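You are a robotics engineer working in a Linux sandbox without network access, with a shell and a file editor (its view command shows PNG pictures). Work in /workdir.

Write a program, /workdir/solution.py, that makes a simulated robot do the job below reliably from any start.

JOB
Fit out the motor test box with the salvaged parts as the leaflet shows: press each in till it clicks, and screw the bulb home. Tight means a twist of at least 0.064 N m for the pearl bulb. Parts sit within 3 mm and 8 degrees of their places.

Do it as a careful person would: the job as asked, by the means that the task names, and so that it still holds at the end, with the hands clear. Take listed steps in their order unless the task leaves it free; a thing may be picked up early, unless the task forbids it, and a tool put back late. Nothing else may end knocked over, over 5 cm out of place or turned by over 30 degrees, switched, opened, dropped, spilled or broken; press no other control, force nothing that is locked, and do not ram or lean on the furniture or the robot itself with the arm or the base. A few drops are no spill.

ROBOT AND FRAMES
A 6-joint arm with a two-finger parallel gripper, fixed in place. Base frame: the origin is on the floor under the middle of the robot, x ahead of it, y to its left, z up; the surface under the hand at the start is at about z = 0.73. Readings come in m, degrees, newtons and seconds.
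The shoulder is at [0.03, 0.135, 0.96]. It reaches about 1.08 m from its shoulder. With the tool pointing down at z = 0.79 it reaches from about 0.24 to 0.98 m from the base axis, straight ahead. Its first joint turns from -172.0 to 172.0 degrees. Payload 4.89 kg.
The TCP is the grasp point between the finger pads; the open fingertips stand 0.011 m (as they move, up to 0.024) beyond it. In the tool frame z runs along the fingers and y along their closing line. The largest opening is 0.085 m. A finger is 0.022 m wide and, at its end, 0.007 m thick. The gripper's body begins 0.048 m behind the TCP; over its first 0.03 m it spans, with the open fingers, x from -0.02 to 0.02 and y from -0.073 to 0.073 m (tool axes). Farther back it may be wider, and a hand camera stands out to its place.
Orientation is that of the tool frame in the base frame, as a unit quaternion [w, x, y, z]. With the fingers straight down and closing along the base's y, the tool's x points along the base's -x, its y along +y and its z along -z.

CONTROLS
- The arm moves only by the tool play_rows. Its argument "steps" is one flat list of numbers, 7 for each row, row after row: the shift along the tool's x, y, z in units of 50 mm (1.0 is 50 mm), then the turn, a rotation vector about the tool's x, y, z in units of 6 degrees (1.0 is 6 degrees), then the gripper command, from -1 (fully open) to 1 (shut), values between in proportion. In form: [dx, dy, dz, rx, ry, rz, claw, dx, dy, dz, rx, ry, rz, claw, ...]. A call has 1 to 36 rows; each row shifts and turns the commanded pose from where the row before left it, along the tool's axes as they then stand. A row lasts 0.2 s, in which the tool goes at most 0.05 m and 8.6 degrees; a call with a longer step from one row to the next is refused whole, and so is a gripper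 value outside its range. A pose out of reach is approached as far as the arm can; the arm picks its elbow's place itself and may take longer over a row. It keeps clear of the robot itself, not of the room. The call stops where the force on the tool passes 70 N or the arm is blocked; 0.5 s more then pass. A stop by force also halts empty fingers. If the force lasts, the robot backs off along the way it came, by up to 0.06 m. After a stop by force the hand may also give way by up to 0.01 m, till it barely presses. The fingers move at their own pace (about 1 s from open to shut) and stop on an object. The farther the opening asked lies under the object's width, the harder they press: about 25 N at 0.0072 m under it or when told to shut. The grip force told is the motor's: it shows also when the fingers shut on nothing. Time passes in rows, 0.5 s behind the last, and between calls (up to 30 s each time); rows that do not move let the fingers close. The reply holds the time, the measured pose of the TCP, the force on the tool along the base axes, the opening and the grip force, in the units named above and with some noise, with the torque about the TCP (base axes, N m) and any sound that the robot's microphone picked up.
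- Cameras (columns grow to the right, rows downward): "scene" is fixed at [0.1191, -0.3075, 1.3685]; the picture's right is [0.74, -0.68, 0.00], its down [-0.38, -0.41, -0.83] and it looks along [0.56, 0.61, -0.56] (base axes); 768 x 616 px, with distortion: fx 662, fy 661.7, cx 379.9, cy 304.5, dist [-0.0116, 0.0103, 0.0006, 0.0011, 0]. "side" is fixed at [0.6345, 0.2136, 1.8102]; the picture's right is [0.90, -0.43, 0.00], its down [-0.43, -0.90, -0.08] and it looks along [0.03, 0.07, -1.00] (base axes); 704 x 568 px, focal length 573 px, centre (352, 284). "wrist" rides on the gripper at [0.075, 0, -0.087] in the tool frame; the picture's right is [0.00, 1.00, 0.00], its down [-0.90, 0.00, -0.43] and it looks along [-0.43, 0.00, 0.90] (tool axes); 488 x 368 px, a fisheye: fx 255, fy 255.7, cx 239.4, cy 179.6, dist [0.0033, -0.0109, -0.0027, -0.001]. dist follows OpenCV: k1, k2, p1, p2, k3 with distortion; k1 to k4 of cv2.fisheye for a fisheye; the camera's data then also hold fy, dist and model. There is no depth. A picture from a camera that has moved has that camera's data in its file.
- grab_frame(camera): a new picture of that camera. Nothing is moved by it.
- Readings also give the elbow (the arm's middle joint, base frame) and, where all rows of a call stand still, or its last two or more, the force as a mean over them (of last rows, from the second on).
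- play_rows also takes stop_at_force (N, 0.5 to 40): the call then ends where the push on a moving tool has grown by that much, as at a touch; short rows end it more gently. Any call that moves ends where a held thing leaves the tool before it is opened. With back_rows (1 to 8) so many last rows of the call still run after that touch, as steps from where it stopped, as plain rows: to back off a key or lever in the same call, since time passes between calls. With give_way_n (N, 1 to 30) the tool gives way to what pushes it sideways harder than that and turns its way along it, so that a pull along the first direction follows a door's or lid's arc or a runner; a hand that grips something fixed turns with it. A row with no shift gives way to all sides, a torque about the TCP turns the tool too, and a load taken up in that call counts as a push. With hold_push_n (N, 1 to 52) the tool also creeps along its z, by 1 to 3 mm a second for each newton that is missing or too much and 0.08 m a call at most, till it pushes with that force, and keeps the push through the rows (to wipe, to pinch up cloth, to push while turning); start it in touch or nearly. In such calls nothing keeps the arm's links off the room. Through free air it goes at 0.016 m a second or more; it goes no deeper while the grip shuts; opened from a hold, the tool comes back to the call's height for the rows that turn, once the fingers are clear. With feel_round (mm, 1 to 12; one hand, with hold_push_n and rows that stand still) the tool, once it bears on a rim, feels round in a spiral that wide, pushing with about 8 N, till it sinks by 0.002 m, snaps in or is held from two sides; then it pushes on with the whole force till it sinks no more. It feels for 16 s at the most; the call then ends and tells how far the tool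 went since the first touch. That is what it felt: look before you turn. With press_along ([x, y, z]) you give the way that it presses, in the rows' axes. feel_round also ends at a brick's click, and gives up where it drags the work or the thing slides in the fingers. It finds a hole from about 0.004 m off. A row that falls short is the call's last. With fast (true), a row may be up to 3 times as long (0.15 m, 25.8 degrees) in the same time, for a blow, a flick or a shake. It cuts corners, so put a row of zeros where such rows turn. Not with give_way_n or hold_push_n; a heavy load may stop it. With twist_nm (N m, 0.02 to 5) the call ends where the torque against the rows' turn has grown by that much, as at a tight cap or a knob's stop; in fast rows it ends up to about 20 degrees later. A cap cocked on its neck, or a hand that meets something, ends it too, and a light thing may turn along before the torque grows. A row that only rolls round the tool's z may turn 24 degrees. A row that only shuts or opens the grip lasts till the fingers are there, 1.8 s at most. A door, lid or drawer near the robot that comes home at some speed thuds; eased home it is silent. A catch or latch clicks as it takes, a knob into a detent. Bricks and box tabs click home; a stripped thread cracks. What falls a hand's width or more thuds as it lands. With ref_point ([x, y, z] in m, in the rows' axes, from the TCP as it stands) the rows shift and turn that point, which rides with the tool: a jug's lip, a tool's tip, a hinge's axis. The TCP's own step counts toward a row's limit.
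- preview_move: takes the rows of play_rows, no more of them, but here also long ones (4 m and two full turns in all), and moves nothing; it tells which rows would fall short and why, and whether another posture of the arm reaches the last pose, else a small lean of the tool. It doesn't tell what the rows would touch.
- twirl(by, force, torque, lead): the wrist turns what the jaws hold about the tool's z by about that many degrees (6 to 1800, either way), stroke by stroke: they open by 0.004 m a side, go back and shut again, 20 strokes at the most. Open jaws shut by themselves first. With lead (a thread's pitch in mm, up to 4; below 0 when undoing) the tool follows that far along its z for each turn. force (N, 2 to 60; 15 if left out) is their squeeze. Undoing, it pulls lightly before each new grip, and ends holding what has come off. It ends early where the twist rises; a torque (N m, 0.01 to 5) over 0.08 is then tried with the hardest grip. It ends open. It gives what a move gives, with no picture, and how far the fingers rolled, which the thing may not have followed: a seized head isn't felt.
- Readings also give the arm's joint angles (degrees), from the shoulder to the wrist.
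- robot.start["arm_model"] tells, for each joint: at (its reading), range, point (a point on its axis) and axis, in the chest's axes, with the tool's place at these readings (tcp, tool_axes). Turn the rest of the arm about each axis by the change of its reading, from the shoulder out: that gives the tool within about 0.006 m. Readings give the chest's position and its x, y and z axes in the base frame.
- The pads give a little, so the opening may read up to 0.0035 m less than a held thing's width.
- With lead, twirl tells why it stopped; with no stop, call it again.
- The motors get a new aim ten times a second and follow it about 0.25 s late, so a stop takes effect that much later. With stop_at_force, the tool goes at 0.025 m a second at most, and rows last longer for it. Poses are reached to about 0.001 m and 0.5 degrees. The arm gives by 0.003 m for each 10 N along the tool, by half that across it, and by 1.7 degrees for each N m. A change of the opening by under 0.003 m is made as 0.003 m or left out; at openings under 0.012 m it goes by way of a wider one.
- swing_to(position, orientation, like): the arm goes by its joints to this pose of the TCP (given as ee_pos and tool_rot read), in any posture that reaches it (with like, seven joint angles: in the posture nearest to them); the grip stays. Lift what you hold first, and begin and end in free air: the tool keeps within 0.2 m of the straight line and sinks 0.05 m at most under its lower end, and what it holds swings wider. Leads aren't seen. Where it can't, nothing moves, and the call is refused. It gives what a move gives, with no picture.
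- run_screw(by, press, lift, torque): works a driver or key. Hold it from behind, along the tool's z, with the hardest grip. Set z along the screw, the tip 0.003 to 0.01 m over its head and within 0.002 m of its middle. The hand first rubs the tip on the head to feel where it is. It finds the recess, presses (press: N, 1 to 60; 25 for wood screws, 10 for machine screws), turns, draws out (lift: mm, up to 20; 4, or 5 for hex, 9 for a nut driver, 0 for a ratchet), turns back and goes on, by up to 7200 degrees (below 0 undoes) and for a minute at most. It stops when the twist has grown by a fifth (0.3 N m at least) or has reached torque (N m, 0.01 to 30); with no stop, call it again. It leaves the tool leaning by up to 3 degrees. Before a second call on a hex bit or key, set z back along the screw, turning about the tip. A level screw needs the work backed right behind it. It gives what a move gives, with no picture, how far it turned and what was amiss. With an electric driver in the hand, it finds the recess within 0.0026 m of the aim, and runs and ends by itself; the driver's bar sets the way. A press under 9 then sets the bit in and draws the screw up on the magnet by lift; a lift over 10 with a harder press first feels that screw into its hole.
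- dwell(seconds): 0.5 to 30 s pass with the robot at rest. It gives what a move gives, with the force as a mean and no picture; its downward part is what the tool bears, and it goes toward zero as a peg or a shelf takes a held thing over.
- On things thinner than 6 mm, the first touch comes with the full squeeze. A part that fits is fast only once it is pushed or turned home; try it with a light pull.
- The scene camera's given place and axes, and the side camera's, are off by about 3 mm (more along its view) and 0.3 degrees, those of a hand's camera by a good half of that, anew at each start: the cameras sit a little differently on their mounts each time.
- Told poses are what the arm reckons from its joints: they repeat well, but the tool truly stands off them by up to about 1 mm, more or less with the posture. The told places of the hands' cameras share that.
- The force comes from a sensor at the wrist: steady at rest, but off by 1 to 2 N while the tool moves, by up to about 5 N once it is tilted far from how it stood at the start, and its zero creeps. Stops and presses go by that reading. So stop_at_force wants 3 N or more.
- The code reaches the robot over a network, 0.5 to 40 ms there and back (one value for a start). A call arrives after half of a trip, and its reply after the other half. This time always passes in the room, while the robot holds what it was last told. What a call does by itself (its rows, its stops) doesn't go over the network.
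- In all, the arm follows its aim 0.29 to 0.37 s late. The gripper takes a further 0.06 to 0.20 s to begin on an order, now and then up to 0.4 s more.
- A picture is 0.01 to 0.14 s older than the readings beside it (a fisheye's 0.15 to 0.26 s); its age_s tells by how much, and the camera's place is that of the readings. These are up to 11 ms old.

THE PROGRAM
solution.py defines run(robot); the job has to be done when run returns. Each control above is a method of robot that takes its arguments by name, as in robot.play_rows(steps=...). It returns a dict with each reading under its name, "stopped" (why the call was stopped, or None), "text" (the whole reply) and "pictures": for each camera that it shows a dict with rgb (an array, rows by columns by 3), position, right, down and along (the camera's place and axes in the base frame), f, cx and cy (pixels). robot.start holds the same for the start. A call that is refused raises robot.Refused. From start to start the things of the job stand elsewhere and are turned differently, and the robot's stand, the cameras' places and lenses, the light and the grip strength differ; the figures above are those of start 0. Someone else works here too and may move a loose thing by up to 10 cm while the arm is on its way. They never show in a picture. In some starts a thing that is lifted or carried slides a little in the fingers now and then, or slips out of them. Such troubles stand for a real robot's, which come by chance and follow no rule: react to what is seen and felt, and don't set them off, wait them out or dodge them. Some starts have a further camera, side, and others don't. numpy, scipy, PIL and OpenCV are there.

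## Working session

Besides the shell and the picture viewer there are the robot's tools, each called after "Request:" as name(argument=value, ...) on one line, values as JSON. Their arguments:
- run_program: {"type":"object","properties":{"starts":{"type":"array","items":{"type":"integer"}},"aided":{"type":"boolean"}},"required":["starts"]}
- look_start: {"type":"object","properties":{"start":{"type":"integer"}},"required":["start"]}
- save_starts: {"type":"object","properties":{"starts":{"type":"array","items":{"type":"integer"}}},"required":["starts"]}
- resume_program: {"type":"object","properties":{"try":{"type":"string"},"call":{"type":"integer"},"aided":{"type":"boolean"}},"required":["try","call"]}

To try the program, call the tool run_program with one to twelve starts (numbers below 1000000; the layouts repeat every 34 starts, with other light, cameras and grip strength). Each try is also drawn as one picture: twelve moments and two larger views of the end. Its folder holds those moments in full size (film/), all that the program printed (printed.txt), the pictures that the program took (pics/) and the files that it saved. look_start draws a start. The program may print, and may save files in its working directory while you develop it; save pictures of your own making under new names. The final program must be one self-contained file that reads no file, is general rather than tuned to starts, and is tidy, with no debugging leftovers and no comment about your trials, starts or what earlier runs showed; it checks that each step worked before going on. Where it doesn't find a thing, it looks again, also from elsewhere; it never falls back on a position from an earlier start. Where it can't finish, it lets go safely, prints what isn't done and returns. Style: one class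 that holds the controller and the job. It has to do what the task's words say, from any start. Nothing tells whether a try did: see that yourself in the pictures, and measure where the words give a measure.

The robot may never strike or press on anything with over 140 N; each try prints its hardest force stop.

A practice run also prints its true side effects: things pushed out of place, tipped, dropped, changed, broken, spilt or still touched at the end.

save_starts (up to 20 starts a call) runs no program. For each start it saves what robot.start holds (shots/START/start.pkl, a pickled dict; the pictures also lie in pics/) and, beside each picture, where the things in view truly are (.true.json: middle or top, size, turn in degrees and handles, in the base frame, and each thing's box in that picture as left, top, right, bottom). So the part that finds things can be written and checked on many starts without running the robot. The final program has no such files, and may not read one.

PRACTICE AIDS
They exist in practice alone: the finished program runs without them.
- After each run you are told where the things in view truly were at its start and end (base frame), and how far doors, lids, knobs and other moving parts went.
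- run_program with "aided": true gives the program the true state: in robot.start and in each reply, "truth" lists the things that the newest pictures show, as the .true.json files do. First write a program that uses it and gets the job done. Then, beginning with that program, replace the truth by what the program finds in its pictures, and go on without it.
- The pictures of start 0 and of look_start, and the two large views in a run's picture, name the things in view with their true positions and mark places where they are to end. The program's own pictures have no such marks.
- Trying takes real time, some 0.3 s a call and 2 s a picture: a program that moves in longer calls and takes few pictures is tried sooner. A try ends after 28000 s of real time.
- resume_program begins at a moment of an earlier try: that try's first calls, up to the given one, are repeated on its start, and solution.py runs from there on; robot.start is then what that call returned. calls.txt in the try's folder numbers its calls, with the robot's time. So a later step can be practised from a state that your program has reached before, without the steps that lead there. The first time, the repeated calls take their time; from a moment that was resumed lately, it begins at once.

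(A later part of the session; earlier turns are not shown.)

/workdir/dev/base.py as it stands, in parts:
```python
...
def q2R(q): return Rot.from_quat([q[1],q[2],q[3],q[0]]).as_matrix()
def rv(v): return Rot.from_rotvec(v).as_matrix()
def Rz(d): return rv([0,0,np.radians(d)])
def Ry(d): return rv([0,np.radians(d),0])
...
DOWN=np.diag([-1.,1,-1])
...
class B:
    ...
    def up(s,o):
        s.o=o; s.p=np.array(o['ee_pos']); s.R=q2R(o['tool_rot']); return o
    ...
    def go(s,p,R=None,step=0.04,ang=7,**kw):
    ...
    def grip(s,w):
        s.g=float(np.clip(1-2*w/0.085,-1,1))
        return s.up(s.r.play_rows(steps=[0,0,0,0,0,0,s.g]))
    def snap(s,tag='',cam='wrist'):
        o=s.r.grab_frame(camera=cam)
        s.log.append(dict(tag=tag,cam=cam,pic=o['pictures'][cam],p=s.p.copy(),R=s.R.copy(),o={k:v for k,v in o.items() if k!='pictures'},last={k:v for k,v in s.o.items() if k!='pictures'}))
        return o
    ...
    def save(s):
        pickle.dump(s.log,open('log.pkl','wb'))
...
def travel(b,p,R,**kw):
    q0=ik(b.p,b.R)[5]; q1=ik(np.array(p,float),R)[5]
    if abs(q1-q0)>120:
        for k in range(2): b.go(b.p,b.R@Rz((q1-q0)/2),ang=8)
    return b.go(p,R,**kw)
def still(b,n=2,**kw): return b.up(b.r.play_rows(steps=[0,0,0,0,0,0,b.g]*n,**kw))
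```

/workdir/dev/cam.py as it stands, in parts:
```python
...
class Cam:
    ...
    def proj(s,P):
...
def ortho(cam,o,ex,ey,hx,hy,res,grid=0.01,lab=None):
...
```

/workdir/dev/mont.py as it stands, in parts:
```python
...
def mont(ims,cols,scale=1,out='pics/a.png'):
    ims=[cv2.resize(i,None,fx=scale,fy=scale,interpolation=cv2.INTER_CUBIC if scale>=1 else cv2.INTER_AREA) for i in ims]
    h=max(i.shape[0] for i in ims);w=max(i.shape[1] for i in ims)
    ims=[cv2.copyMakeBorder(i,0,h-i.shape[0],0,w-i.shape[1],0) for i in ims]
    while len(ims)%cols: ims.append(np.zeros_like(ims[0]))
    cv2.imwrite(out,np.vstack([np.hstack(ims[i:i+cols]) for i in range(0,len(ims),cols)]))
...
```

View /workdir/pics/a.png

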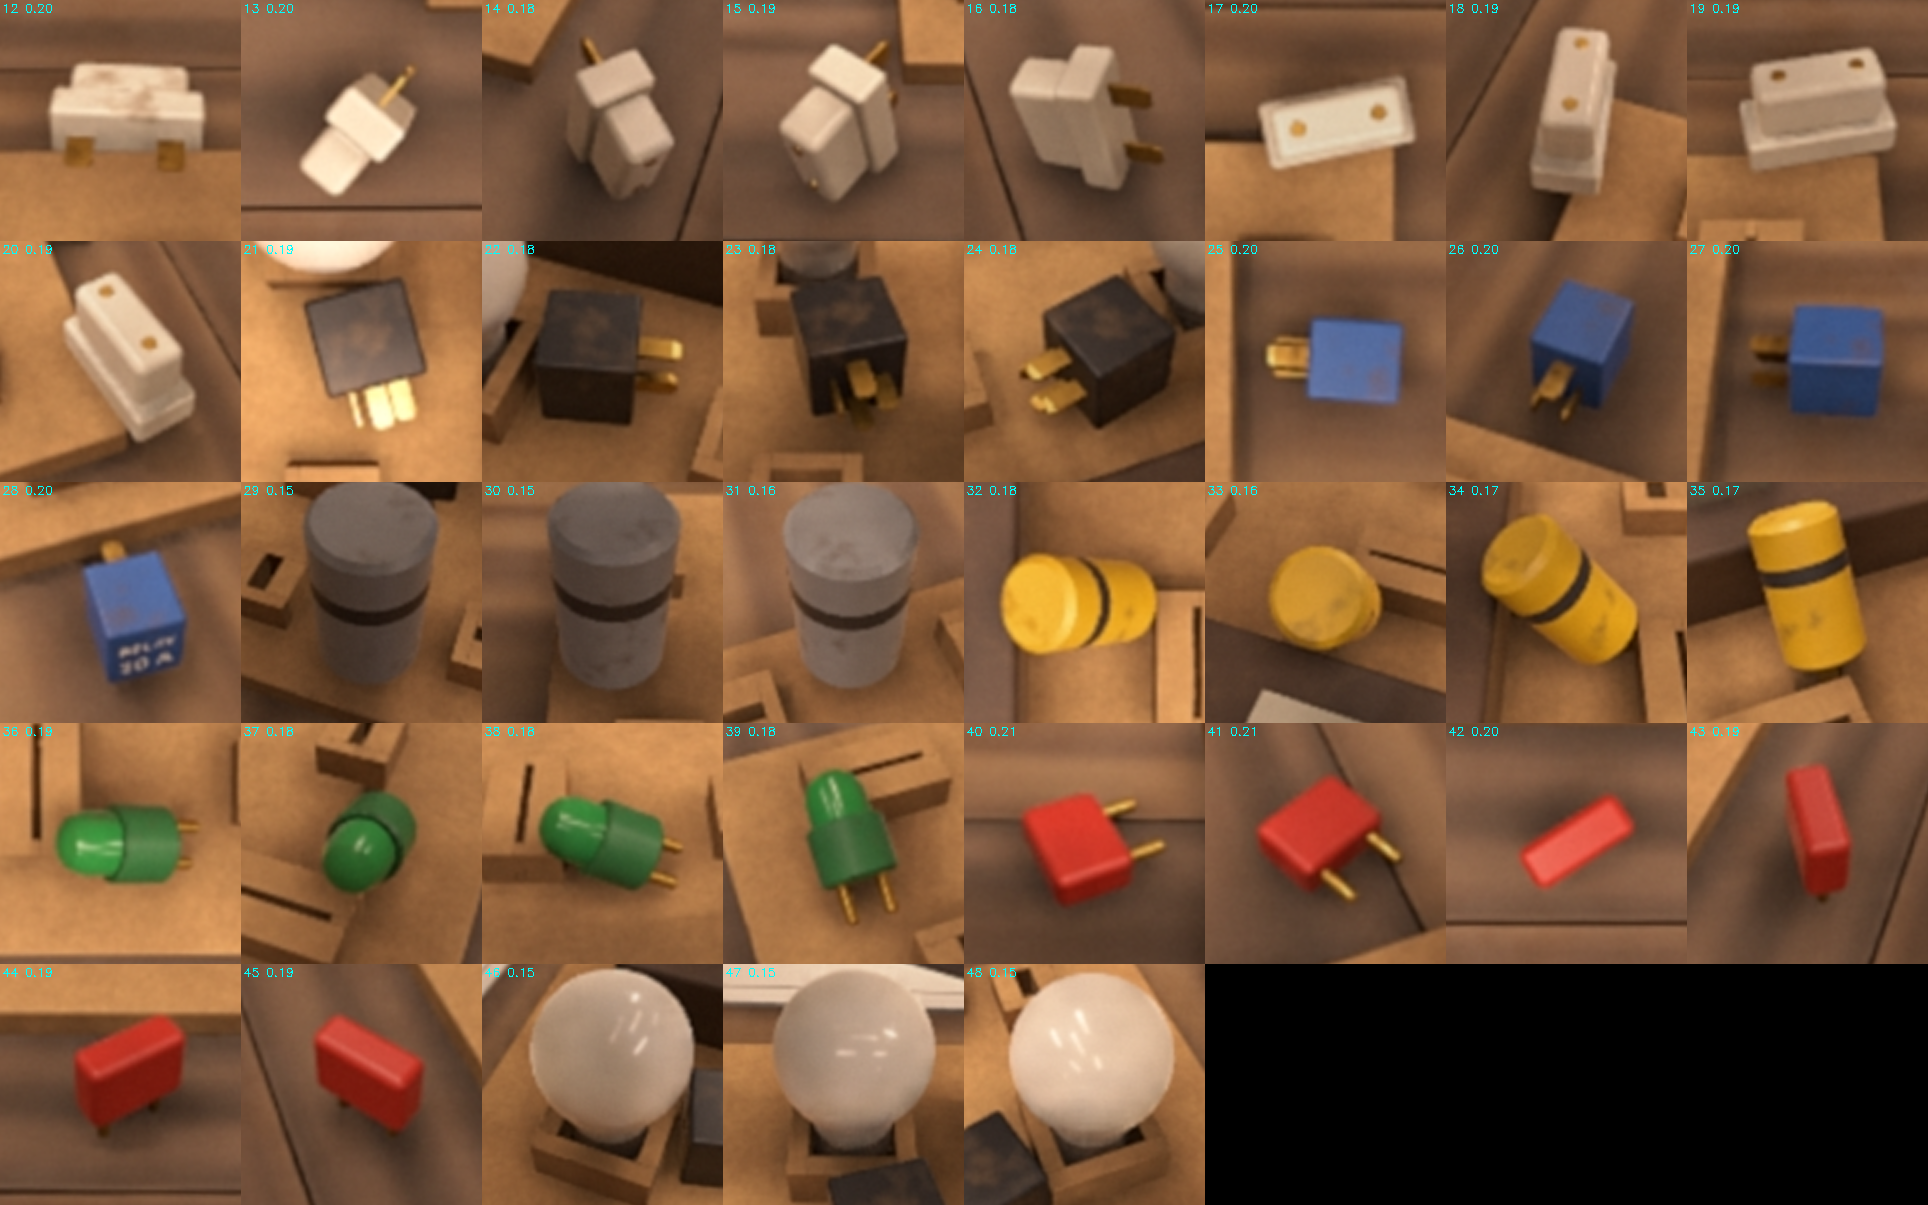

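```bash
cd /workdir; cat > dev/t3.py <<'E'
import sys; sys.path.insert(0,'dev')
from base import *; from cam import *; from mont import mont
from scipy.optimize import least_squares
import copy
L=[l for l in pickle.load(open('runs/005_start0/log.pkl','rb'))]
gm=np.max([l['pic']['rgb'].max(2) for l in L],0)
hand=cv2.dilate((gm<140).astype(np.uint8),np.ones((11,11)))
rel=np.array([np.r_[l['R'].T@(Cam(l['pic']).p-l['p']),Rot.from_matrix(l['R'].T@Cam(l['pic']).R).as_rotvec()] for l in L]); print(rel.mean(0).round(5).tolist(),rel.std(0))
print(rv(rel.mean(0)[3:]))
L=[l for l in L if l['tag']=='box'][:8]
C=[Cam(l['pic']) for l in L]
S=np.array([[-65,95,36],[-65,-95,36],[0,10,46],[0,68,46],[0,125,46],[0,-125,32],[0,-56,38],[68,-125,30],[68,-56,32],[68,20,40]],float)
S=np.c_[S,np.full(10,59.)]/1000
def cams(h):
    out=[]
    for c in C:
        d=copy.copy(c); d.p=c.p+c.R@h[:3]; d.R=c.R@rv(h[3:6]); out.append(d)
    return out
u=np.linspace(-.8,.8,9)
E=np.array([[(a*1,b) if k==0 else (b,a) for b in u] for k in (0,1) for a in (-1,1)]).reshape(-1,2)
N=np.array([[(a,0) if k==0 else (0,a) for b in u] for k in (0,1) for a in (-1,1)]).reshape(-1,2)
def pts(S,grow=0):
    P=np.zeros((10,len(E),3)); P[...,:2]=S[:,None,:2]+E*S[:,2,None,None]/2+N*grow; P[...,2]=S[:,3,None]; return (P+[.67,.27,.73]).reshape(-1,3)
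h=np.zeros(6)
for it,rng in enumerate([5,4,3,2,2]):
    obs=[]
    for c in cams(h):
        P=pts(S); uv=c.proj(P); T=np.tile(np.c_[-N[:,1],N[:,0],0*N[:,0]],(10,1)); t=c.proj(P+T*1e-4)-uv; t/=np.linalg.norm(t,axis=1)[:,None]
        n=np.c_[t[:,1],-t[:,0]]; n*=np.sign(((c.proj(pts(S,1e-4))-uv)*n).sum(1))[:,None]
        s=np.arange(-rng-1,rng+1.01,.25); q=(uv[:,None]+s[None,:,None]*n[:,None]).astype(np.float32)
        g=cv2.GaussianBlur(c.rgb.astype(np.float32).mean(2),(0,0),.7); pr=cv2.remap(g,q[...,0],q[...,1],cv2.INTER_CUBIC)
        d=pr[:,:-6]-pr[:,6:]; k=d[:,1:-1].argmax(1)+1; i=np.arange(len(k)); a,b_,e=d[i,k-1],d[i,k],d[i,k+1]
        off=s[k+3]+.25*np.clip(.5*(a-e)/(a-2*b_+e-1e-9),-1,1)
        ok=(b_>15)&(cv2.remap(1-hand,uv[None,:,0].astype(np.float32),uv[None,:,1].astype(np.float32),0)[0]>0)&(uv.min(1)>6)&(uv[:,0]<480)
        obs.append((uv+off[:,None]*n,n,ok))
    def res(x):
        P=pts(x[6:].reshape(10,4)); return np.concatenate([((c.proj(P)-m)*n).sum(1)[ok] for c,(m,n,ok) in zip(cams(x[:6]),obs)])
    r=least_squares(res,np.r_[h,S.ravel()],loss='soft_l1',f_scale=.3,x_scale=1e-3); h=r.x[:6]; S=r.x[6:].reshape(10,4)
    print(len(r.fun),np.median(np.abs(r.fun)),h[:3]*1e3,np.degrees(h[3:]))
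print((S*1000).round(2))
np.save('dev/h0.npy',h)
for c,(m,n,ok) in zip(cams(h),obs):
    e=((c.proj(pts(S))-m)*n).sum(1); ok=ok&(abs(e)<1); print(np.linalg.lstsq(n[ok],e[ok],rcond=None)[0],np.median(abs(e[ok])))
E
python3 dev/t3.py
```

```text
[0.0755, -0.00036, -0.08664, -0.3496, -0.34973, 1.54247] [0.0005 0.0005 0.0002 0.0014 0.0014 0.001 ]
[[-0.0001 -0.9022 -0.4312]
 [ 1.     -0.0001 -0.0001]
 [ 0.0001 -0.4312  0.9022]]
2286 0.21222319963651987 [1.2291 0.1579 0.5521] [0.1673 0.1429 0.114 ]
2573 0.1764712986465041 [ 1.6442 -0.2697 -0.025 ] [0.0611 0.0966 0.1144]
2572 0.17738712436460988 [ 1.637  -0.267  -0.0194] [0.0626 0.0986 0.117 ]
2572 0.17768970377731805 [ 1.629  -0.2698 -0.0211] [0.0619 0.1004 0.1149]
2572 0.17724993335321837 [ 1.6335 -0.259  -0.0341] [0.0644 0.099  0.1154]
[[ -68.07   93.19   34.45   60.58]
 [ -68.03  -88.77   34.53   60.47]
 [  -5.03    9.3    44.63   60.86]
 [  -5.09   65.05   44.74   61.2 ]
 [  -5.03  121.08   44.69   61.11]
 [  -5.05 -122.8    30.5    60.69]
 [  -5.09  -55.88   36.48   60.7 ]
 [  61.8  -122.59   28.53   61.32]
 [  61.82  -55.78   30.5    61.01]
 [  62.07   19.28   38.53   60.89]]
[0.0725 0.1487] 0.20068203290326692
[-0.1004 -0.0894] 0.17483988302967512
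[-0.0455 -0.0745] 0.16506508321023147
[-0.0915  0.0199] 0.174582654130905
[-0.0465  0.0506] 0.1695034588832438
[ 0.0182 -0.1775] 0.16770645052164934
[0.051  0.0219] 0.1750111437123708
[0.1657 0.1406] 0.19073250156371885
```

```bash
cd /workdir; cat > dev/t4.py <<'E'
import sys; sys.path.insert(0,'dev')
from base import *; from cam import *
L=[l for l in pickle.load(open('runs/005_start0/log.pkl','rb'))]
A=np.vstack([np.c_[l['R'],np.eye(3)] for l in L]); b=np.concatenate([Cam(l['pic']).p-l['p'] for l in L])
x=np.linalg.lstsq(A,b,rcond=None)[0]; print(x*1e3,(A@x-b).std()*1e3)
for l in L[:14]: print(l['p'],(Cam(l['pic']).p-l['p']-l['R']@x[:3])*1e3)
for s in range(8):
    st=pickle.load(open(f'shots/{s}/start.pkl','rb')); c=Cam(st['pictures']['wrist']); R=q2R(st['tool_rot']); print(R.T@(c.p-st['ee_pos'])*1e3,(R.T@c.R)[:,2],c.f,c.c,c.k)
E
python3 dev/t4.py
```

```text
[ 75.1272   0.0239 -87.1289  -0.4992  -0.6472  -0.573 ] 0.16558176398394495
[0.6156 0.2701 0.9736] [-0.6728 -0.7239 -0.6289]
[0.689  0.3403 0.9016] [-0.3589 -0.7239 -0.8145]
[0.6898 0.1998 0.9017] [-0.4589 -0.6239 -0.6145]
[0.65   0.262  0.9317] [-0.8268 -0.8192 -0.6327]
[0.6502 0.3796 0.8796] [-0.4051 -0.8968 -0.258 ]
[0.65   0.2786 0.932 ] [-0.3917 -0.8029 -0.6012]
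[0.6495 0.1608 0.8797] [-0.4469 -0.6906 -0.7088]
[0.612  0.2752 0.9599] [-0.3314 -0.4068 -0.6967]
[0.6874 0.5132 0.8858] [-0.4129 -0.6228 -0.6067]
[0.6962 0.0053 0.8808] [-0.4484 -0.3934 -0.589 ]
[0.6587 0.0202 0.8836] [-0.498  -0.5981 -0.6776]
[0.6581 0.5194 0.8834] [-0.2517 -0.6993 -0.4763]
[0.7891 0.0632 0.8456] [-0.53   -0.4779 -0.4465]
[0.5266 0.6133 0.845 ] [-0.6503 -0.6506 -0.5453]
[ 75.5  -0.5 -86.4] [-0.4323  0.0003  0.9017] [255.  255.7] [239.4 179.6] [ 0.0033 -0.0109 -0.0027 -0.001 ]
[ 74.7021  -0.8042 -86.6042] [-0.4308  0.0004  0.9024] [255.  255.7] [239.4 179.6] [ 0.0033 -0.0109 -0.0027 -0.001 ]
[ 75.7   0.5 -86.6] [-0.4311  0.0011  0.9023] [255.  255.7] [239.4 179.6] [ 0.0033 -0.0109 -0.0027 -0.001 ]
[ 75.6  -0.4 -86.7] [-0.4287  0.001   0.9035] [255.  255.7] [239.4 179.6] [ 0.0033 -0.0109 -0.0027 -0.001 ]
[ 75.2273  -0.5727 -86.4497] [-0.4291  0.002   0.9033] [255.  255.7] [239.4 179.6] [ 0.0033 -0.0109 -0.0027 -0.001 ]
[ 75.7      0.0464 -86.6005] [-0.4303 -0.0026  0.9027] [255.  255.7] [239.4 179.6] [ 0.0033 -0.0109 -0.0027 -0.001 ]
[ 75.6   0.3 -86.8] [-0.4311  0.0014  0.9023] [255.  255.7] [239.4 179.6] [ 0.0033 -0.0109 -0.0027 -0.001 ]
[ 74.9  -1.1 -86.3] [-0.4297  0.      0.903 ] [255.  255.7] [239.4 179.6] [ 0.0033 -0.0109 -0.0027 -0.001 ]
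```

```bash
cd /workdir
cat dev/base.py - > solution.py <<'E'
SOCK={'red jumper link':(-68,-89),'porcelain fuse':(-5,9),'blue relay':(-5,-123),'black relay':(-5,-56),'green pilot light':(62,-123),'yellow capacitor':(62,-56),'grey capacitor':(62,19)}
def brief(o): return {k:v for k,v in o.items() if k not in('text','truth','pictures','joint angles','elbow','chest position','chest axes',"joints allow a turn about the tool's z of")}
def run(robot):
    b=B(robot); T=robot.start['truth']
    for i in range(6):
        b.up(robot.play_rows(steps=[.5,.3,.2,.5,.2,1,-1])); b.up(robot.play_rows(steps=[0,0,0,-.5,-.2,-1,-1,-.5,-.3,-.2,0,0,0,-1])); print(b.p,b.o['tool_rot'])
    c=np.array([t for t in T if t['name']=='motor test box'][0]['centre']); c[2]=0.791
    done=set()
    for t in sorted([t for t in T if t['name'] in SOCK and t['tilt']==0],key=lambda t:list(SOCK).index(t['name'])):
        n=t['name']
        if n in done or np.hypot(*t['centre'][:2])>.95: continue
        done.add(n); print('=====',t)
        H=t['size'][2]; ax=0 if n in('red jumper link',) else 90
        w=t['size'][1 if ax==0 else 0]
        yaw=(t['yaw']+ax+90)%180-90; R=Rz(yaw)@DOWN
        ext=0.011+np.sqrt(.0575**2-(w/2-.0057)**2)-.044
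        top=t['foot_top_z'][1]; dz=ext-(0.028 if 'pilot' in n else 0.016)
        p=np.array([*t['centre'][:2],top+dz])
        travel(b,[*p[:2],.9],R); b.grip(w+.02); b.go(p+[0,0,.03],R); b.go(p,R,step=.01); print(brief(b.grip(0))); b.snap((0,t))
        b.go([*p[:2],.9],R)
        y2=(yaw+(-90-t['yaw'])+180)%360-180
        if 'relay' not in n: y2=(y2+91)%180-91
        R=Rz(y2)@DOWN; s=c+[*np.array(SOCK[n])/1000,H+dz]
        travel(b,[*s[:2],.9],R); b.go(s+[0,0,.004],R,step=.02); still(b); o=b.snap((1,t)); print([x for x in o['truth'] if x['name']==n and x['centre'][2]>.795])
        for dx,dy,da in [(3,0,0),(2,0,0),(1,0,0),(0,0,0),(-1,0,0),(-2,0,0),(0,2,0),(0,1,0),(0,-1,0),(0,-2,0),(0,0,10),(0,0,5),(0,0,-5),(0,0,-10)]:
            d=np.array([dx,dy,0])/1000; R2=Rz(da)@R
            b.go(s+d+[0,0,.003],R2); o=b.go(s+d+[0,0,-.014],R2,step=.001,stop_at_force=3.5)
            print((dx,dy,da),((b.p-s)*1000).round(1),o['ft_force'],o['ft_torque'],o.get('sound'))
            o=b.go([*b.p[:2],s[2]+.003],step=.005)
            if 'sound' in o['text']: print(brief(o))
        b.go(s+[0.001,0.001,.001],R); print(brief(still(b,10,hold_push_n=28,feel_round=3)),((b.p-s)*1000).round(1))
        print(brief(still(b,5,hold_push_n=28)),((b.p-s)*1000).round(1))
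        b.grip(w+.012); print(((b.p-s)*1000).round(1)); o=b.snap((2,t)); print([x for x in o['truth'] if x['name']==n and x['centre'][2]>.785])
        b.go([*s[:2],.9],R)
    b.save()
E
```

```text
(no output)
```

Request:
run_program(starts=[4], aided=true)

```text
start 4: the program ran to its end; ended at 461 s after 368 calls; force stops 0; side effects: none; picture: runs/006_start4/film.png
truly, at the start (base frame, m): porcelain fuse middle [0.61, 0.155, 0.764], turned -90.0 degrees; porcelain fuse middle [0.615, 0.729, 0.75], turned 66.0 degrees; porcelain fuse middle [0.783, 0.128, 0.74], turned 13.0 degrees; black relay middle [0.61, 0.585, 0.764], turned -90.0 degrees; blue relay middle [0.686, 0.031, 0.749], turned -22.0 degrees; grey capacitor middle [0.769, 0.69, 0.764], turned 107.0 degrees; yellow capacitor middle [0.7, 0.155, 0.772], turned 0.0 degrees; green pilot light middle [0.477, 0.412, 0.765], turned 100.0 degrees; red jumper link middle [0.69, 0.625, 0.748], turned 0.0 degrees; red jumper link middle [0.445, 0.255, 0.748], turned -131.0 degrees; pearl bulb middle [0.663, 0.576, 0.778], turned 87.0 degrees; motor test box middle [0.62, 0.37, 0.773], turned -90.0 degrees
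truly, at the end (base frame, m): porcelain fuse middle [0.616, 0.38, 0.799], turned -90.0 degrees; porcelain fuse middle [0.615, 0.729, 0.75], turned 66.0 degrees; porcelain fuse middle [0.783, 0.128, 0.74], turned 13.0 degrees; black relay middle [0.615, 0.315, 0.799], turned -90.0 degrees; blue relay middle [0.616, 0.248, 0.798], turned -90.0 degrees; grey capacitor middle [0.769, 0.69, 0.764], turned 107.0 degrees; yellow capacitor middle [0.683, 0.315, 0.807], turned 90.0 degrees; green pilot light middle [0.683, 0.248, 0.802], turned 90.0 degrees; red jumper link middle [0.69, 0.625, 0.748], turned 0.0 degrees; red jumper link middle [0.552, 0.282, 0.797], turned 90.0 degrees; pearl bulb middle [0.663, 0.576, 0.778], turned 87.0 degrees; motor test box middle [0.62, 0.37, 0.773], turned -90.0 degrees; fittings board middle [0.61, 0.37, 0.745], turned -90.0 degrees; leaflet middle [0.878, 0.381, 0.863], turned -91.0 degrees
commanded pose now lies on the row's line, as far along as the tool got
(0, 1, 0) [ 0.4  1.1 -2.2] [0.6, -0.6, 0.7] [0.06, 0.0, 0.0] None
STOP stopped in row 6: the force on the tool changed by as much as was asked; the commanded pose now lies on the row's line, as far along as the tool got
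(0, -1, 0) [-0.6 -0.8  0.3] [0.3, 0.2, 0.2] [-0.01, 0.02, 0.0] None
STOP stopped in row 6: the force on the tool changed by as much as was asked; the commanded pose now lies on the row's line, as far along as the tool got
(0, -2, 0) [ 0.3 -1.8  0.4] [0.1, 0.1, 0.5] [0.0, -0.01, -0.01] None
STOP stopped in row 6: the force on the tool changed by as much as was asked; the commanded pose now lies on the row's line, as far along as the tool got
(0, 0, 10) [ 0.3 -0.4  0.3] [0.4, -0.1, 0.0] [0.03, 0.04, -0.01] None
STOP stopped in row 6: the force on the tool changed by as much as was asked; the commanded pose now lies on the row's line, as far along as the tool got
(0, 0, 5) [ 0.   0.6 -0.8] [0.5, 0.2, -0.3] [0.08, 0.06, -0.01] None
STOP stopped in row 6: the force on the tool changed by as much as was asked; the commanded pose now lies on the row's line, as far along as the tool got
(0, 0, -5) [-0.7 -0.9  0.1] [0.2, -0.1, 0.8] [0.03, 0.01, 0.0] None
STOP stopped in row 6: the force on the tool changed by as much as was asked; the commanded pose now lies on the row's line, as far along as the tool got
(0, 0, -10) [0.3 0.1 0.1] [0.4, -0.4, 0.7] [0.06, 0.08, -0.01] None
{'stopped': 'stopped in row 10: it sank and bears again, or is held from two sides; the commanded pose is now the measured one', 'time': 456.1, 'ee_pos': [0.6824, 0.3155, 0.8433], 'tool_rot': [0.003, 0.001, 1.0, -0.003], 'ft_force': [-2.5, -2.1, 2.0], 'mean force': [-1.47, -0.66, 10.44], 'ft_torque': [-0.01, 0.06, -0.01], 'opening': 0.0258, 'grip_force': 30.2, 'the tool went since the first touch': [-0.0004, 0.0003, -0.0085], 'heard': 'snap', 'stopped in row 10': 'it sank and bears again, or is held from two sides; the commanded pose is now the measured one'} [  0.4   1.5 -11.7]
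{'stopped': None, 'time': 457.8, 'ee_pos': [0.6824, 0.3155, 0.8432], 'tool_rot': [0.005, 0.001, 1.0, -0.002], 'ft_force': [-7.0, -2.6, 27.8], 'mean force': [-6.38, -2.89, 22.4], 'ft_torque': [-0.06, 0.21, 0.01], 'opening': 0.0258, 'grip_force': 29.5} [  0.4   1.5 -11.8]
[  0.6   1.5 -11.7]
[{'name': 'yellow capacitor', 'centre': [0.683, 0.315, 0.807], 'size': [0.026, 0.026, 0.056], 'yaw': 90.0, 'tilt': 1, 'foot_top_z': [0.779, 0.835]}]
```

```bash
cd /workdir; grep -v "^STOP" runs/006_start4/printed.txt | sed -e "s/'stopped in row [0-9]*': '[^']*'//; s/'tool_rot': \[[^]]*\], //; s/'size': \[[^]]*\], //; s/; the commanded pose is now the measured one//; s/'time': [0-9.]*, //; s/'ee_pos': \[[^]]*\], //" | awk '/^\(/{sub(/\] \[.*/,"]"); printf "%s  ",$0; next}{print}'
```

```text
[0.5752 0.0815 1.0902] [-0.002, 0.002, 1.0, -0.001]
[0.5749 0.0816 1.09  ] [0.002, 0.001, 1.0, -0.002]
[0.5745 0.0816 1.0899] [0.002, 0.002, 1.0, 0.0]
[0.5748 0.0812 1.0903] [0.0, 0.001, 1.0, 0.001]
[0.5752 0.0818 1.0901] [-0.001, 0.002, 1.0, 0.0]
[0.575  0.0816 1.0904] [-0.001, -0.001, 1.0, -0.002]
===== {'name': 'red jumper link', 'centre': [0.445, 0.255, 0.748], 'yaw': -131.0, 'tilt': 0, 'foot_top_z': [0.73, 0.766]}
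{'stopped': None, 'ft_force': [-0.4, 0.3, 0.5], 'mean force': [-0.31, 0.12, 0.36], 'ft_torque': [-0.05, -0.06, 0.01], 'opening': 0.0133, 'grip_force': 29.8}
[{'name': 'red jumper link', 'centre': [0.551, 0.281, 0.814], 'yaw': 90.0, 'tilt': 1, 'foot_top_z': [0.795, 0.832]}]
(3, 0, 0) [2.8 0.3 0.3]  (2, 0, 0) [ 2.2 -0.4  0.4]  (1, 0, 0) [1.2 0.5 0.1]  (0, 0, 0) [-0.1 -1.   0.5]  (-1, 0, 0) [-1.3  0.8  0.3]  (-2, 0, 0) [-1.6 -0.8  0.5]  (0, 2, 0) [ 0.4  1.8 -1.4]  (0, 1, 0) [ 0.5  0.6 -0.2]  (0, -1, 0) [-0.3 -1.6  0.5]  (0, -2, 0) [-0.2 -1.6  0.4]  (0, 0, 10) [ 0.7 -0.6  0.4]  (0, 0, 5) [-0.1 -0.2  0.3]  (0, 0, -5) [0.  0.  0.3]  (0, 0, -10) [0.  0.1 0.4]  {'stopped': 'stopped in row 10: it sank and bears again, or is held from two sides', 'ft_force': [-0.2, 0.7, 2.7], 'mean force': [-1.7, 0.56, 9.0], 'ft_torque': [0.01, -0.03, 0.0], 'opening': 0.0129, 'grip_force': 30.0, 'the tool went since the first touch': [-0.0006, 0.0004, -0.0103], 'heard': 'snap', } [  0.2   1.5 -11.4]
{'stopped': None, 'ft_force': [-6.0, -1.4, 27.5], 'mean force': [-5.07, -1.28, 22.99], 'ft_torque': [-0.08, 0.18, -0.01], 'opening': 0.0129, 'grip_force': 29.7} [  0.3   1.6 -11.5]
[  0.3   1.6 -11.5]
[{'name': 'red jumper link', 'centre': [0.552, 0.282, 0.797], 'yaw': 90.0, 'tilt': 0, 'foot_top_z': [0.779, 0.815]}]
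===== {'name': 'porcelain fuse', 'centre': [0.61, 0.155, 0.764], 'yaw': -90.0, 'tilt': 0, 'foot_top_z': [0.744, 0.785]}
{'stopped': None, 'ft_force': [-0.1, -0.2, 0.4], 'mean force': [-0.18, -0.2, 0.22], 'ft_torque': [0.02, -0.02, 0.0], 'opening': 0.015, 'grip_force': 29.9}
[{'name': 'porcelain fuse', 'centre': [0.614, 0.379, 0.815], 'yaw': -90.0, 'tilt': 0, 'foot_top_z': [0.795, 0.836]}]
(3, 0, 0) [ 3.  -0.3  0.8]  (2, 0, 0) [2.9 0.3 1. ]  (1, 0, 0) [ 1.   0.5 -0. ]  (0, 0, 0) [-0.2  0.8 -0.6]  (-1, 0, 0) [-0.9 -0.6  1.1]  (-2, 0, 0) [-1.2  0.2  0.4]  (0, 2, 0) [-0.4  1.2 -0.3]  (0, 1, 0) [ 0.6  1.  -1.6]  (0, -1, 0) [-0.2 -1.2  0.9]  (0, -2, 0) [ 0.3 -2.   0.8]  (0, 0, 10) [0.  0.2 1. ]  (0, 0, 5) [-0.3  0.   1.1]  (0, 0, -5) [-0.3  0.2  1.1]  (0, 0, -10) [-0.2  0.   0.8]  {'stopped': 'stopped in row 10: it sank and bears again, or is held from two sides', 'ft_force': [0.2, 0.1, 1.6], 'mean force': [-1.85, -0.88, 10.81], 'ft_torque': [0.01, 0.05, 0.03], 'opening': 0.015, 'grip_force': 29.9, 'the tool went since the first touch': [-0.0003, -0.0001, -0.0097], 'heard': 'snap', } [  0.5   1.1 -11. ]
{'stopped': None, 'ft_force': [-5.6, -2.9, 27.0], 'mean force': [-5.03, -2.4, 21.68], 'ft_torque': [-0.05, 0.27, 0.02], 'opening': 0.015, 'grip_force': 29.8} [  0.5   1.2 -11.1]
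[  0.6   1.2 -11. ]
[{'name': 'porcelain fuse', 'centre': [0.615, 0.38, 0.799], 'yaw': -90.0, 'tilt': 0, 'foot_top_z': [0.779, 0.82]}]
===== {'name': 'blue relay', 'centre': [0.686, 0.031, 0.749], 'yaw': -22.0, 'tilt': 0, 'foot_top_z': [0.73, 0.768]}
{'stopped': None, 'ft_force': [0.0, -0.1, 0.1], 'mean force': [-0.02, -0.09, 0.25], 'ft_torque': [0.01, -0.02, 0.0], 'opening': 0.0228, 'grip_force': 30.0}
[{'name': 'blue relay', 'centre': [0.614, 0.246, 0.814], 'yaw': -90.0, 'tilt': 1, 'foot_top_z': [0.795, 0.833]}]
(3, 0, 0) [3.6 0.4 0.2]  (2, 0, 0) [ 1.8  0.4 -0.2]  (1, 0, 0) [ 0.8 -0.3  0.3]  (0, 0, 0) [ 0.4  0.4 -0.4]  (-1, 0, 0) [-0.2  0.2 -0.2]  (-2, 0, 0) [-1.9  0.1  0.2]  (0, 2, 0) [ 0.6  1.2 -2.5]  (0, 1, 0) [ 0.2  0.7 -0.6]  (0, -1, 0) [ 0.  -0.8  0.1]  (0, -2, 0) [-0.1 -1.9  0.2]  (0, 0, 10) [-0.4 -0.8  0.1]  (0, 0, 5) [-0.3  0.7 -0.2]  (0, 0, -5) [-0.1 -0.5  0.2]  (0, 0, -10) [ 0.5  0.9 -0.4]  {'stopped': 'stopped in row 10: it sank and bears again, or is held from two sides', 'ft_force': [-0.8, -1.0, 3.4], 'mean force': [-1.6, -0.36, 10.59], 'ft_torque': [0.05, -0.1, 0.01], 'opening': 0.0228, 'grip_force': 30.1, 'the tool went since the first touch': [-0.0006, 0.0001, -0.0116], 'heard': 'snap', } [  0.8   1.1 -12. ]
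{'stopped': None, 'ft_force': [-6.2, -2.2, 26.7], 'mean force': [-5.6, -2.33, 22.63], 'ft_torque': [0.0, 0.2, 0.02], 'opening': 0.0228, 'grip_force': 29.4} [  0.9   1.2 -12. ]
[  0.9   1.2 -12. ]
[{'name': 'blue relay', 'centre': [0.615, 0.248, 0.798], 'yaw': -90.0, 'tilt': 0, 'foot_top_z': [0.779, 0.817]}]
===== {'name': 'black relay', 'centre': [0.61, 0.585, 0.764], 'yaw': -90.0, 'tilt': 0, 'foot_top_z': [0.744, 0.784]}
{'stopped': None, 'ft_force': [0.1, 0.0, 0.8], 'mean force': [-0.15, -0.26, 0.45], 'ft_torque': [0.03, -0.01, 0.0], 'opening': 0.0289, 'grip_force': 29.9}
[{'name': 'black relay', 'centre': [0.616, 0.314, 0.815], 'yaw': -90.0, 'tilt': 0, 'foot_top_z': [0.795, 0.835]}]
(3, 0, 0) [ 3.5  0.1 -0.5]  (2, 0, 0) [ 2.2  0.1 -0.4]  (1, 0, 0) [ 0.4  1.  -1.6]  (0, 0, 0) [ 0.2  1.2 -2.2]  (-1, 0, 0) [-0.9  0.4 -1. ]  (-2, 0, 0) [-1.4 -0.1 -0.4]  (0, 2, 0) [-0.7  2.1 -1. ]  (0, 1, 0) [ 0.3  1.2 -1.9]  (0, -1, 0) [-0.6 -1.3 -0.5]  (0, -2, 0) [-0.1 -2.1 -0.5]  (0, 0, 10) [ 0.1 -0.5 -0.3]  (0, 0, 5) [ 0.6  1.3 -1.3]  (0, 0, -5) [ 0.8  0.7 -0.8]  (0, 0, -10) [-0.1  0.  -0.4]  {'stopped': 'stopped in row 10: it sank and bears again, or is held from two sides', 'ft_force': [1.2, 0.4, 1.0], 'mean force': [-1.48, -0.72, 10.2], 'ft_torque': [0.05, -0.01, 0.0], 'opening': 0.0289, 'grip_force': 29.8, 'the tool went since the first touch': [0.0, 0.0002, -0.0084], 'heard': 'snap', } [  0.4   1.4 -12.4]
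{'stopped': None, 'ft_force': [-6.1, -2.2, 28.4], 'mean force': [-4.96, -2.0, 22.83], 'ft_torque': [-0.03, 0.26, 0.0], 'opening': 0.0289, 'grip_force': 30.0} [  0.5   1.4 -12.4]
[  0.5   1.4 -12.4]
[{'name': 'black relay', 'centre': [0.615, 0.315, 0.799], 'yaw': -90.0, 'tilt': 0, 'foot_top_z': [0.779, 0.819]}]
===== {'name': 'green pilot light', 'centre': [0.477, 0.412, 0.765], 'yaw': 100.0, 'tilt': 0, 'foot_top_z': [0.742, 0.788]}
{'stopped': None, 'ft_force': [0.0, -0.3, 0.6], 'mean force': [0.05, -0.34, 0.37], 'ft_torque': [0.04, 0.01, 0.01], 'opening': 0.0241, 'grip_force': 30.0}
[{'name': 'green pilot light', 'centre': [0.682, 0.247, 0.818], 'yaw': 91.0, 'tilt': 0, 'foot_top_z': [0.795, 0.841]}]
(3, 0, 0) [ 2.7 -0.1 -0.1]  (2, 0, 0) [ 2.   0.2 -0.5]  (1, 0, 0) [ 0.6  0.7 -1.2]  (0, 0, 0) [ 0.   0.4 -1.3]  (-1, 0, 0) [-1.2  0.5 -0.9]  (-2, 0, 0) [-1.9 -0.7 -0.4]  (0, 2, 0) [ 0.   2.2 -1.3]  (0, 1, 0) [ 0.1  0.9 -2.2]  (0, -1, 0) [ 0.6 -1.2 -0.2]  (0, -2, 0) [ 0.4 -1.8 -0.2]  (0, 0, 10) [ 0.   0.3 -1. ]  (0, 0, 5) [ 0.   0.6 -1.4]  (0, 0, -5) [ 0.3  0.4 -1.1]  (0, 0, -10) [-0.1  0.1 -0.8]  {'stopped': 'stopped in row 10: it sank and bears again, or is held from two sides', 'ft_force': [-0.6, -0.6, 2.9], 'mean force': [-1.68, 0.13, 10.33], 'ft_torque': [0.06, -0.05, 0.02], 'opening': 0.0241, 'grip_force': 30.0, 'the tool went since the first touch': [-0.0007, 0.0003, -0.0113], 'heard': 'snap', } [  0.3   1.1 -12.8]
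{'stopped': None, 'ft_force': [-6.4, -1.5, 27.1], 'mean force': [-5.2, -1.36, 22.12], 'ft_torque': [-0.01, 0.19, 0.02], 'opening': 0.0241, 'grip_force': 29.4} [  0.3   1.2 -12.9]
[  0.4   1.2 -12.9]
[{'name': 'green pilot light', 'centre': [0.682, 0.248, 0.802], 'yaw': 90.0, 'tilt': 0, 'foot_top_z': [0.779, 0.825]}]
===== {'name': 'yellow capacitor', 'centre': [0.7, 0.155, 0.772], 'yaw': 0.0, 'tilt': 0, 'foot_top_z': [0.744, 0.8]}
{'stopped': None, 'ft_force': [0.4, -0.5, 0.4], 'mean force': [0.23, -0.54, 0.3], 'ft_torque': [0.09, 0.01, 0.01], 'opening': 0.0258, 'grip_force': 30.3}
[{'name': 'yellow capacitor', 'centre': [0.681, 0.314, 0.823], 'yaw': 90.0, 'tilt': 0, 'foot_top_z': [0.795, 0.851]}]
(3, 0, 0) [ 3.7 -0.4  0.4]  (2, 0, 0) [1.6 0.2 0.4]  (1, 0, 0) [ 0.9  1.2 -1.6]  (0, 0, 0) [-0.2  0.7 -1.3]  (-1, 0, 0) [-1.   0.8 -0.5]  (-2, 0, 0) [-1.4 -0.1  0.2]  (0, 2, 0) [-0.1  1.4 -2.2]  (0, 1, 0) [ 0.4  1.1 -2.2]  (0, -1, 0) [-0.6 -0.8  0.3]  (0, -2, 0) [ 0.3 -1.8  0.4]  (0, 0, 10) [ 0.3 -0.4  0.3]  (0, 0, 5) [ 0.   0.6 -0.8]  (0, 0, -5) [-0.7 -0.9  0.1]  (0, 0, -10) [0.3 0.1 0.1]  {'stopped': 'stopped in row 10: it sank and bears again, or is held from two sides', 'ft_force': [-2.5, -2.1, 2.0], 'mean force': [-1.47, -0.66, 10.44], 'ft_torque': [-0.01, 0.06, -0.01], 'opening': 0.0258, 'grip_force': 30.2, 'the tool went since the first touch': [-0.0004, 0.0003, -0.0085], 'heard': 'snap', } [  0.4   1.5 -11.7]
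{'stopped': None, 'ft_force': [-7.0, -2.6, 27.8], 'mean force': [-6.38, -2.89, 22.4], 'ft_torque': [-0.06, 0.21, 0.01], 'opening': 0.0258, 'grip_force': 29.5} [  0.4   1.5 -11.8]
[  0.6   1.5 -11.7]
[{'name': 'yellow capacitor', 'centre': [0.683, 0.315, 0.807], 'yaw': 90.0, 'tilt': 1, 'foot_top_z': [0.779, 0.835]}]
```

```bash
cd /workdir
cat > dev/t5.py <<'E'
import sys; sys.path.insert(0,'dev')
from base import *; from cam import *; from mont import mont
L=[l for l in pickle.load(open('runs/005_start0/log.pkl','rb'))]
h=np.load('dev/h0.npy'); C=[Cam(l['pic']) for l in L]
for c in C: c.p=c.p+c.R@h[:3]+[0,.0008,0]; c.R=c.R@rv(h[3:])
ims=[]
def best(P):
    def sc(c):
        uv=c.proj(P); d=P-c.p
        return np.linalg.norm(d)+np.hypot(*d[:2])+(1 if not(40<uv[0]<440 and 30<uv[1]<195) else 0)
    return sorted(C,key=sc)[0]
for x,y,z in [(62,103,75)]+[(x,y,26) for x,y in [(-100,-215),(-10,-215),(80,-215),(-10,-290),(80,-290),(-100,215),(-10,215),(80,215),(-100,290),(-10,290),(80,290)]]:
    P=np.array([x,y,z])/1000+[.67,.27,.73]
    ims.append(ortho(best(P),P,[0,1,0],[1,0,0],.028,.028,.0002,.01))
mont(ims,6)
E
python3 dev/t5.py; ls -la --time-style=full-iso runs/006_start4 | cut -c25-
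```

```text
    4096 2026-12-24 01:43:22.885378450 +0000 .
    4096 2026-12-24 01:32:21.545408150 +0000 ..
    7915 1970-01-01 00:00:00.000000000 +0000 calls.txt
    4096 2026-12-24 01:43:22.869378451 +0000 film
 1521696 1970-01-01 00:00:00.000000000 +0000 film.png
 9804555 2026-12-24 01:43:05.873379214 +0000 log.pkl
    4096 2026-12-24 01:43:05.238279774 +0000 pics
   28357 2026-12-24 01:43:05.245379242 +0000 printed.txt
    5257 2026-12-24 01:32:21.551041627 +0000 solution.py
```

View /workdir/pics/a.png

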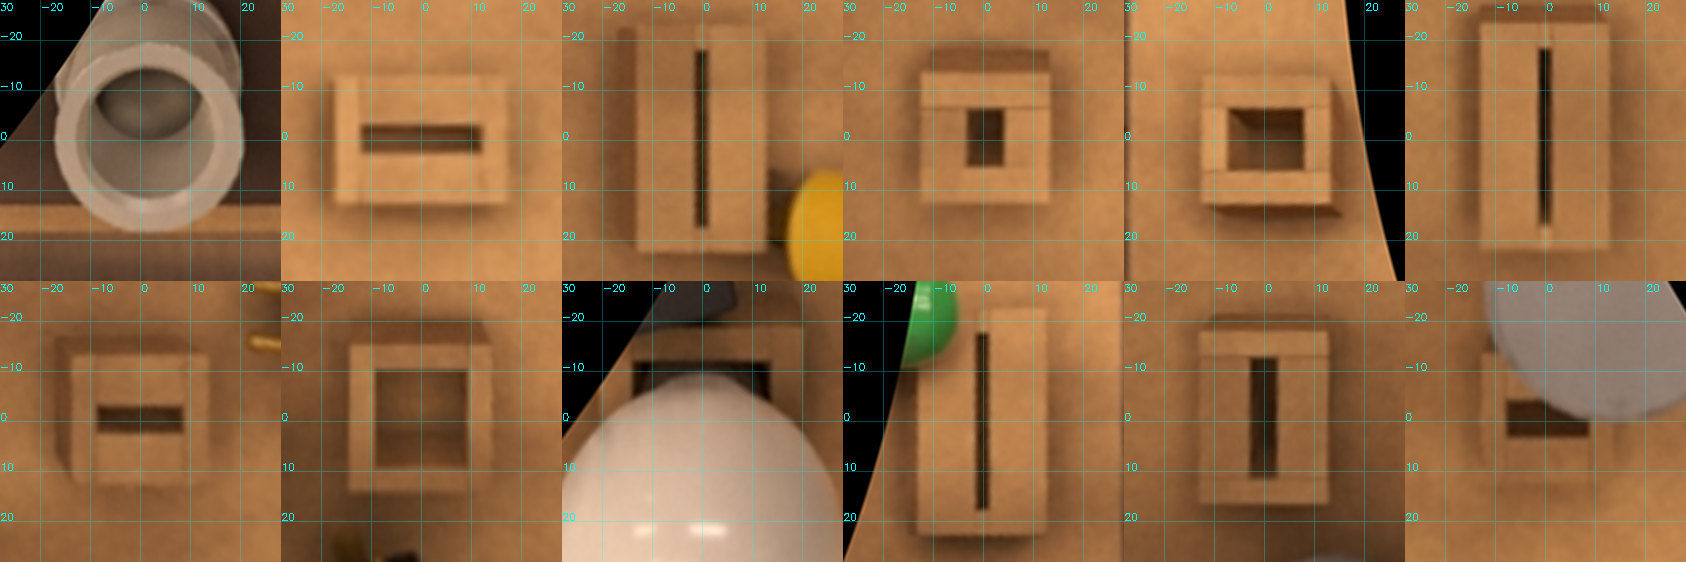

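```bash
cd /workdir
cat >> dev/base.py <<'E'
SOCK={'red jumper link':(-68,-88),'porcelain fuse':(-5,10),'blue relay':(-5,-122),'black relay':(-5,-55),'green pilot light':(62,-122),'yellow capacitor':(62,-55),'grey capacitor':(62,20)}
def brief(o): return {k:(v[:70] if isinstance(v,str) else v) for k,v in o.items() if not k.startswith('stopped in') and k not in('text','truth','pictures','joint angles','elbow','chest position','chest axes',"joints allow a turn about the tool's z of",'tool_rot')}
def ext(w): return 0.011+np.sqrt(.0575**2-(w/2-.0057)**2)-.044
def near(o,n,p): 
    t=min([x for x in o['truth'] if x['name']==n],key=lambda x:np.linalg.norm(x['centre']-p)); return t['centre'],t['yaw'],t['tilt']
E
cat dev/base.py - > solution.py <<'E'
def tilted(robot,b,T,c):
    for n,ax,w,tilt in [('red jumper link',90,.032,45),('porcelain fuse',0,.036,-45),('green pilot light',0,.024,40)]:
        t=[t for t in T if t['name']==n and t['tilt']==0][0]; print('====',t); H=t['size'][2]
        yaw=(t['yaw']+ax+91)%180-91; R=Rz(yaw)@Ry(tilt)@DOWN
        dep=.022 if 'pilot' in n else .009
        off=-R[:,2]*(ext(w)-(.003 if 'fuse' in n else .007))+[0,0,-dep]
        p=np.array([*t['centre'][:2],t['foot_top_z'][1]])+off
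        travel(b,[*p[:2],.9],R); b.grip(w+.02); b.go(p+[0,0,.03],R); b.go(p,R,step=.01); print(brief(b.grip(0))); print(near(b.snap((0,t)),n,p))
        if 'fuse' not in n:
            b.go(p+[0,0,.02],R); b.go(p+[0,0,-.002],R,step=.004,stop_at_force=3.5); b.grip(w+.012); still(b); print('stood',near(b.snap((0,t)),n,p)); b.grip(0)
        else:
            b.go([*p[:2],.9],R); q=np.array([.40,.10,p[2]-.014]); b.go([*q[:2],.9],R); b.go(q+[0,0,.006],R); b.go(q+[0,0,-.002],R,step=.004,stop_at_force=3.5); b.grip(w+.015); still(b); print('stood',near(b.snap((0,t)),n,q)); b.grip(0)
        b.go([*b.p[:2],.9],R)
        y2=(yaw+(-90-t['yaw'])+91)%180-91
        D=Rz(y2-yaw); R=D@R; s=c+[*np.array(SOCK[n])/1000,H]+D@off
        travel(b,[*s[:2],.9],R); b.go(s+[0,0,.003],R,step=.02); print(near(b.snap((1,t)),n,s))
        print(brief(still(b,10,hold_push_n=28,feel_round=3,press_along=[float(x) for x in R.T@[0,0,-1]])),((b.p-s)*1000).round(1))
        b.grip(w+.012); print(near(b.snap((2,t)),n,s))
        b.go([*s[:2],.9],R)
def keyed(robot,b,T,c):
    for n,das in [('blue relay',(180,90,12,0)),('yellow capacitor',(25,15,8,0))]:
        t=[t for t in T if t['name']==n][0]; print('====',t); H=t['size'][2]; w=t['size'][0]
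        yaw=(t['yaw']+180)%180-90; R=Rz(yaw)@DOWN; dz=ext(w)-.016
        p=np.array([*t['centre'][:2],t['foot_top_z'][1]+dz])
        travel(b,[*p[:2],.9],R); b.grip(w+.02); b.go(p+[0,0,.03],R); b.go(p,R,step=.01); b.grip(0); b.go([*p[:2],.9],R)
        for da in das:
            y2=yaw+(-90-t['yaw'])+da
            if 'relay' not in n: y2=(y2+91)%180-91
            R=Rz(y2)@DOWN; s=c+[*np.array(SOCK[n])/1000,H+dz]
            travel(b,[*s[:2],.88],R); b.go(s+[0,0,.002],R,step=.02)
            o=still(b,10,hold_push_n=28,feel_round=3); print(da,brief(o),((b.p-s)*1000).round(1),near(b.snap((1,t)),n,s))
            if 'heard' in o: break
            b.go([*s[:2],.88],R)
        b.grip(w+.012); print(near(b.snap((2,t)),n,s)); b.go([*s[:2],.9],R)
def bulb(robot,b,T,c,tq):
    n='pearl bulb'; t=[t for t in T if t['name']==n][0]; print('====',t); R=Rz(70)@DOWN
    dz=ext(.045)-.008-.0225; p=np.array([*t['centre'][:2],t['foot_top_z'][1]+dz])
    travel(b,[*p[:2],.9],R); b.grip(.06); b.go(p,R,step=.02); print(brief(b.grip(.041))); b.go([*p[:2],.91],R); b.snap((0,t))
    s=c+[.062,.105,.014+.0715+dz]; R=DOWN; b.go([*s[:2],.91],R); b.go(s+[0,0,.002],R); print(near(b.snap((1,t)),n,s))
    print(brief(b.go(s-[0,0,.03],R,step=.002,stop_at_force=3.5)),((b.p-s)*1000).round(1),near(b.snap((1,t)),n,s))
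    for q in tq:
        o=b.up(robot.twirl(by=1080,force=15,torque=q,lead=3.6)); print(q,o['text'].split('\n')[0],{k:v for k,v in o.items() if k=='stopped'},brief(o),((b.p-s)*1000).round(1),near(b.snap((1,t)),n,s))
    b.g=-1; b.go(b.p+[0,0,.05])
def run(robot):
    b=B(robot); T=robot.start['truth']; t0=time.time(); print(time.ctime())
    c=np.array([t for t in T if t['name']=='motor test box'][0]['centre']); c[2]=0.791
    try:
        if abs(c[1]-.37)<.01: tilted(robot,b,T,c)
        elif abs(c[1]-.07)<.01: keyed(robot,b,T,c)
        else: bulb(robot,b,T,c,(.075,.075,.12))
    finally:
        b.save(); print(time.ctime(),time.time()-t0); print('\n'*3+' '*1500)
E
```

```text
(no output)
```

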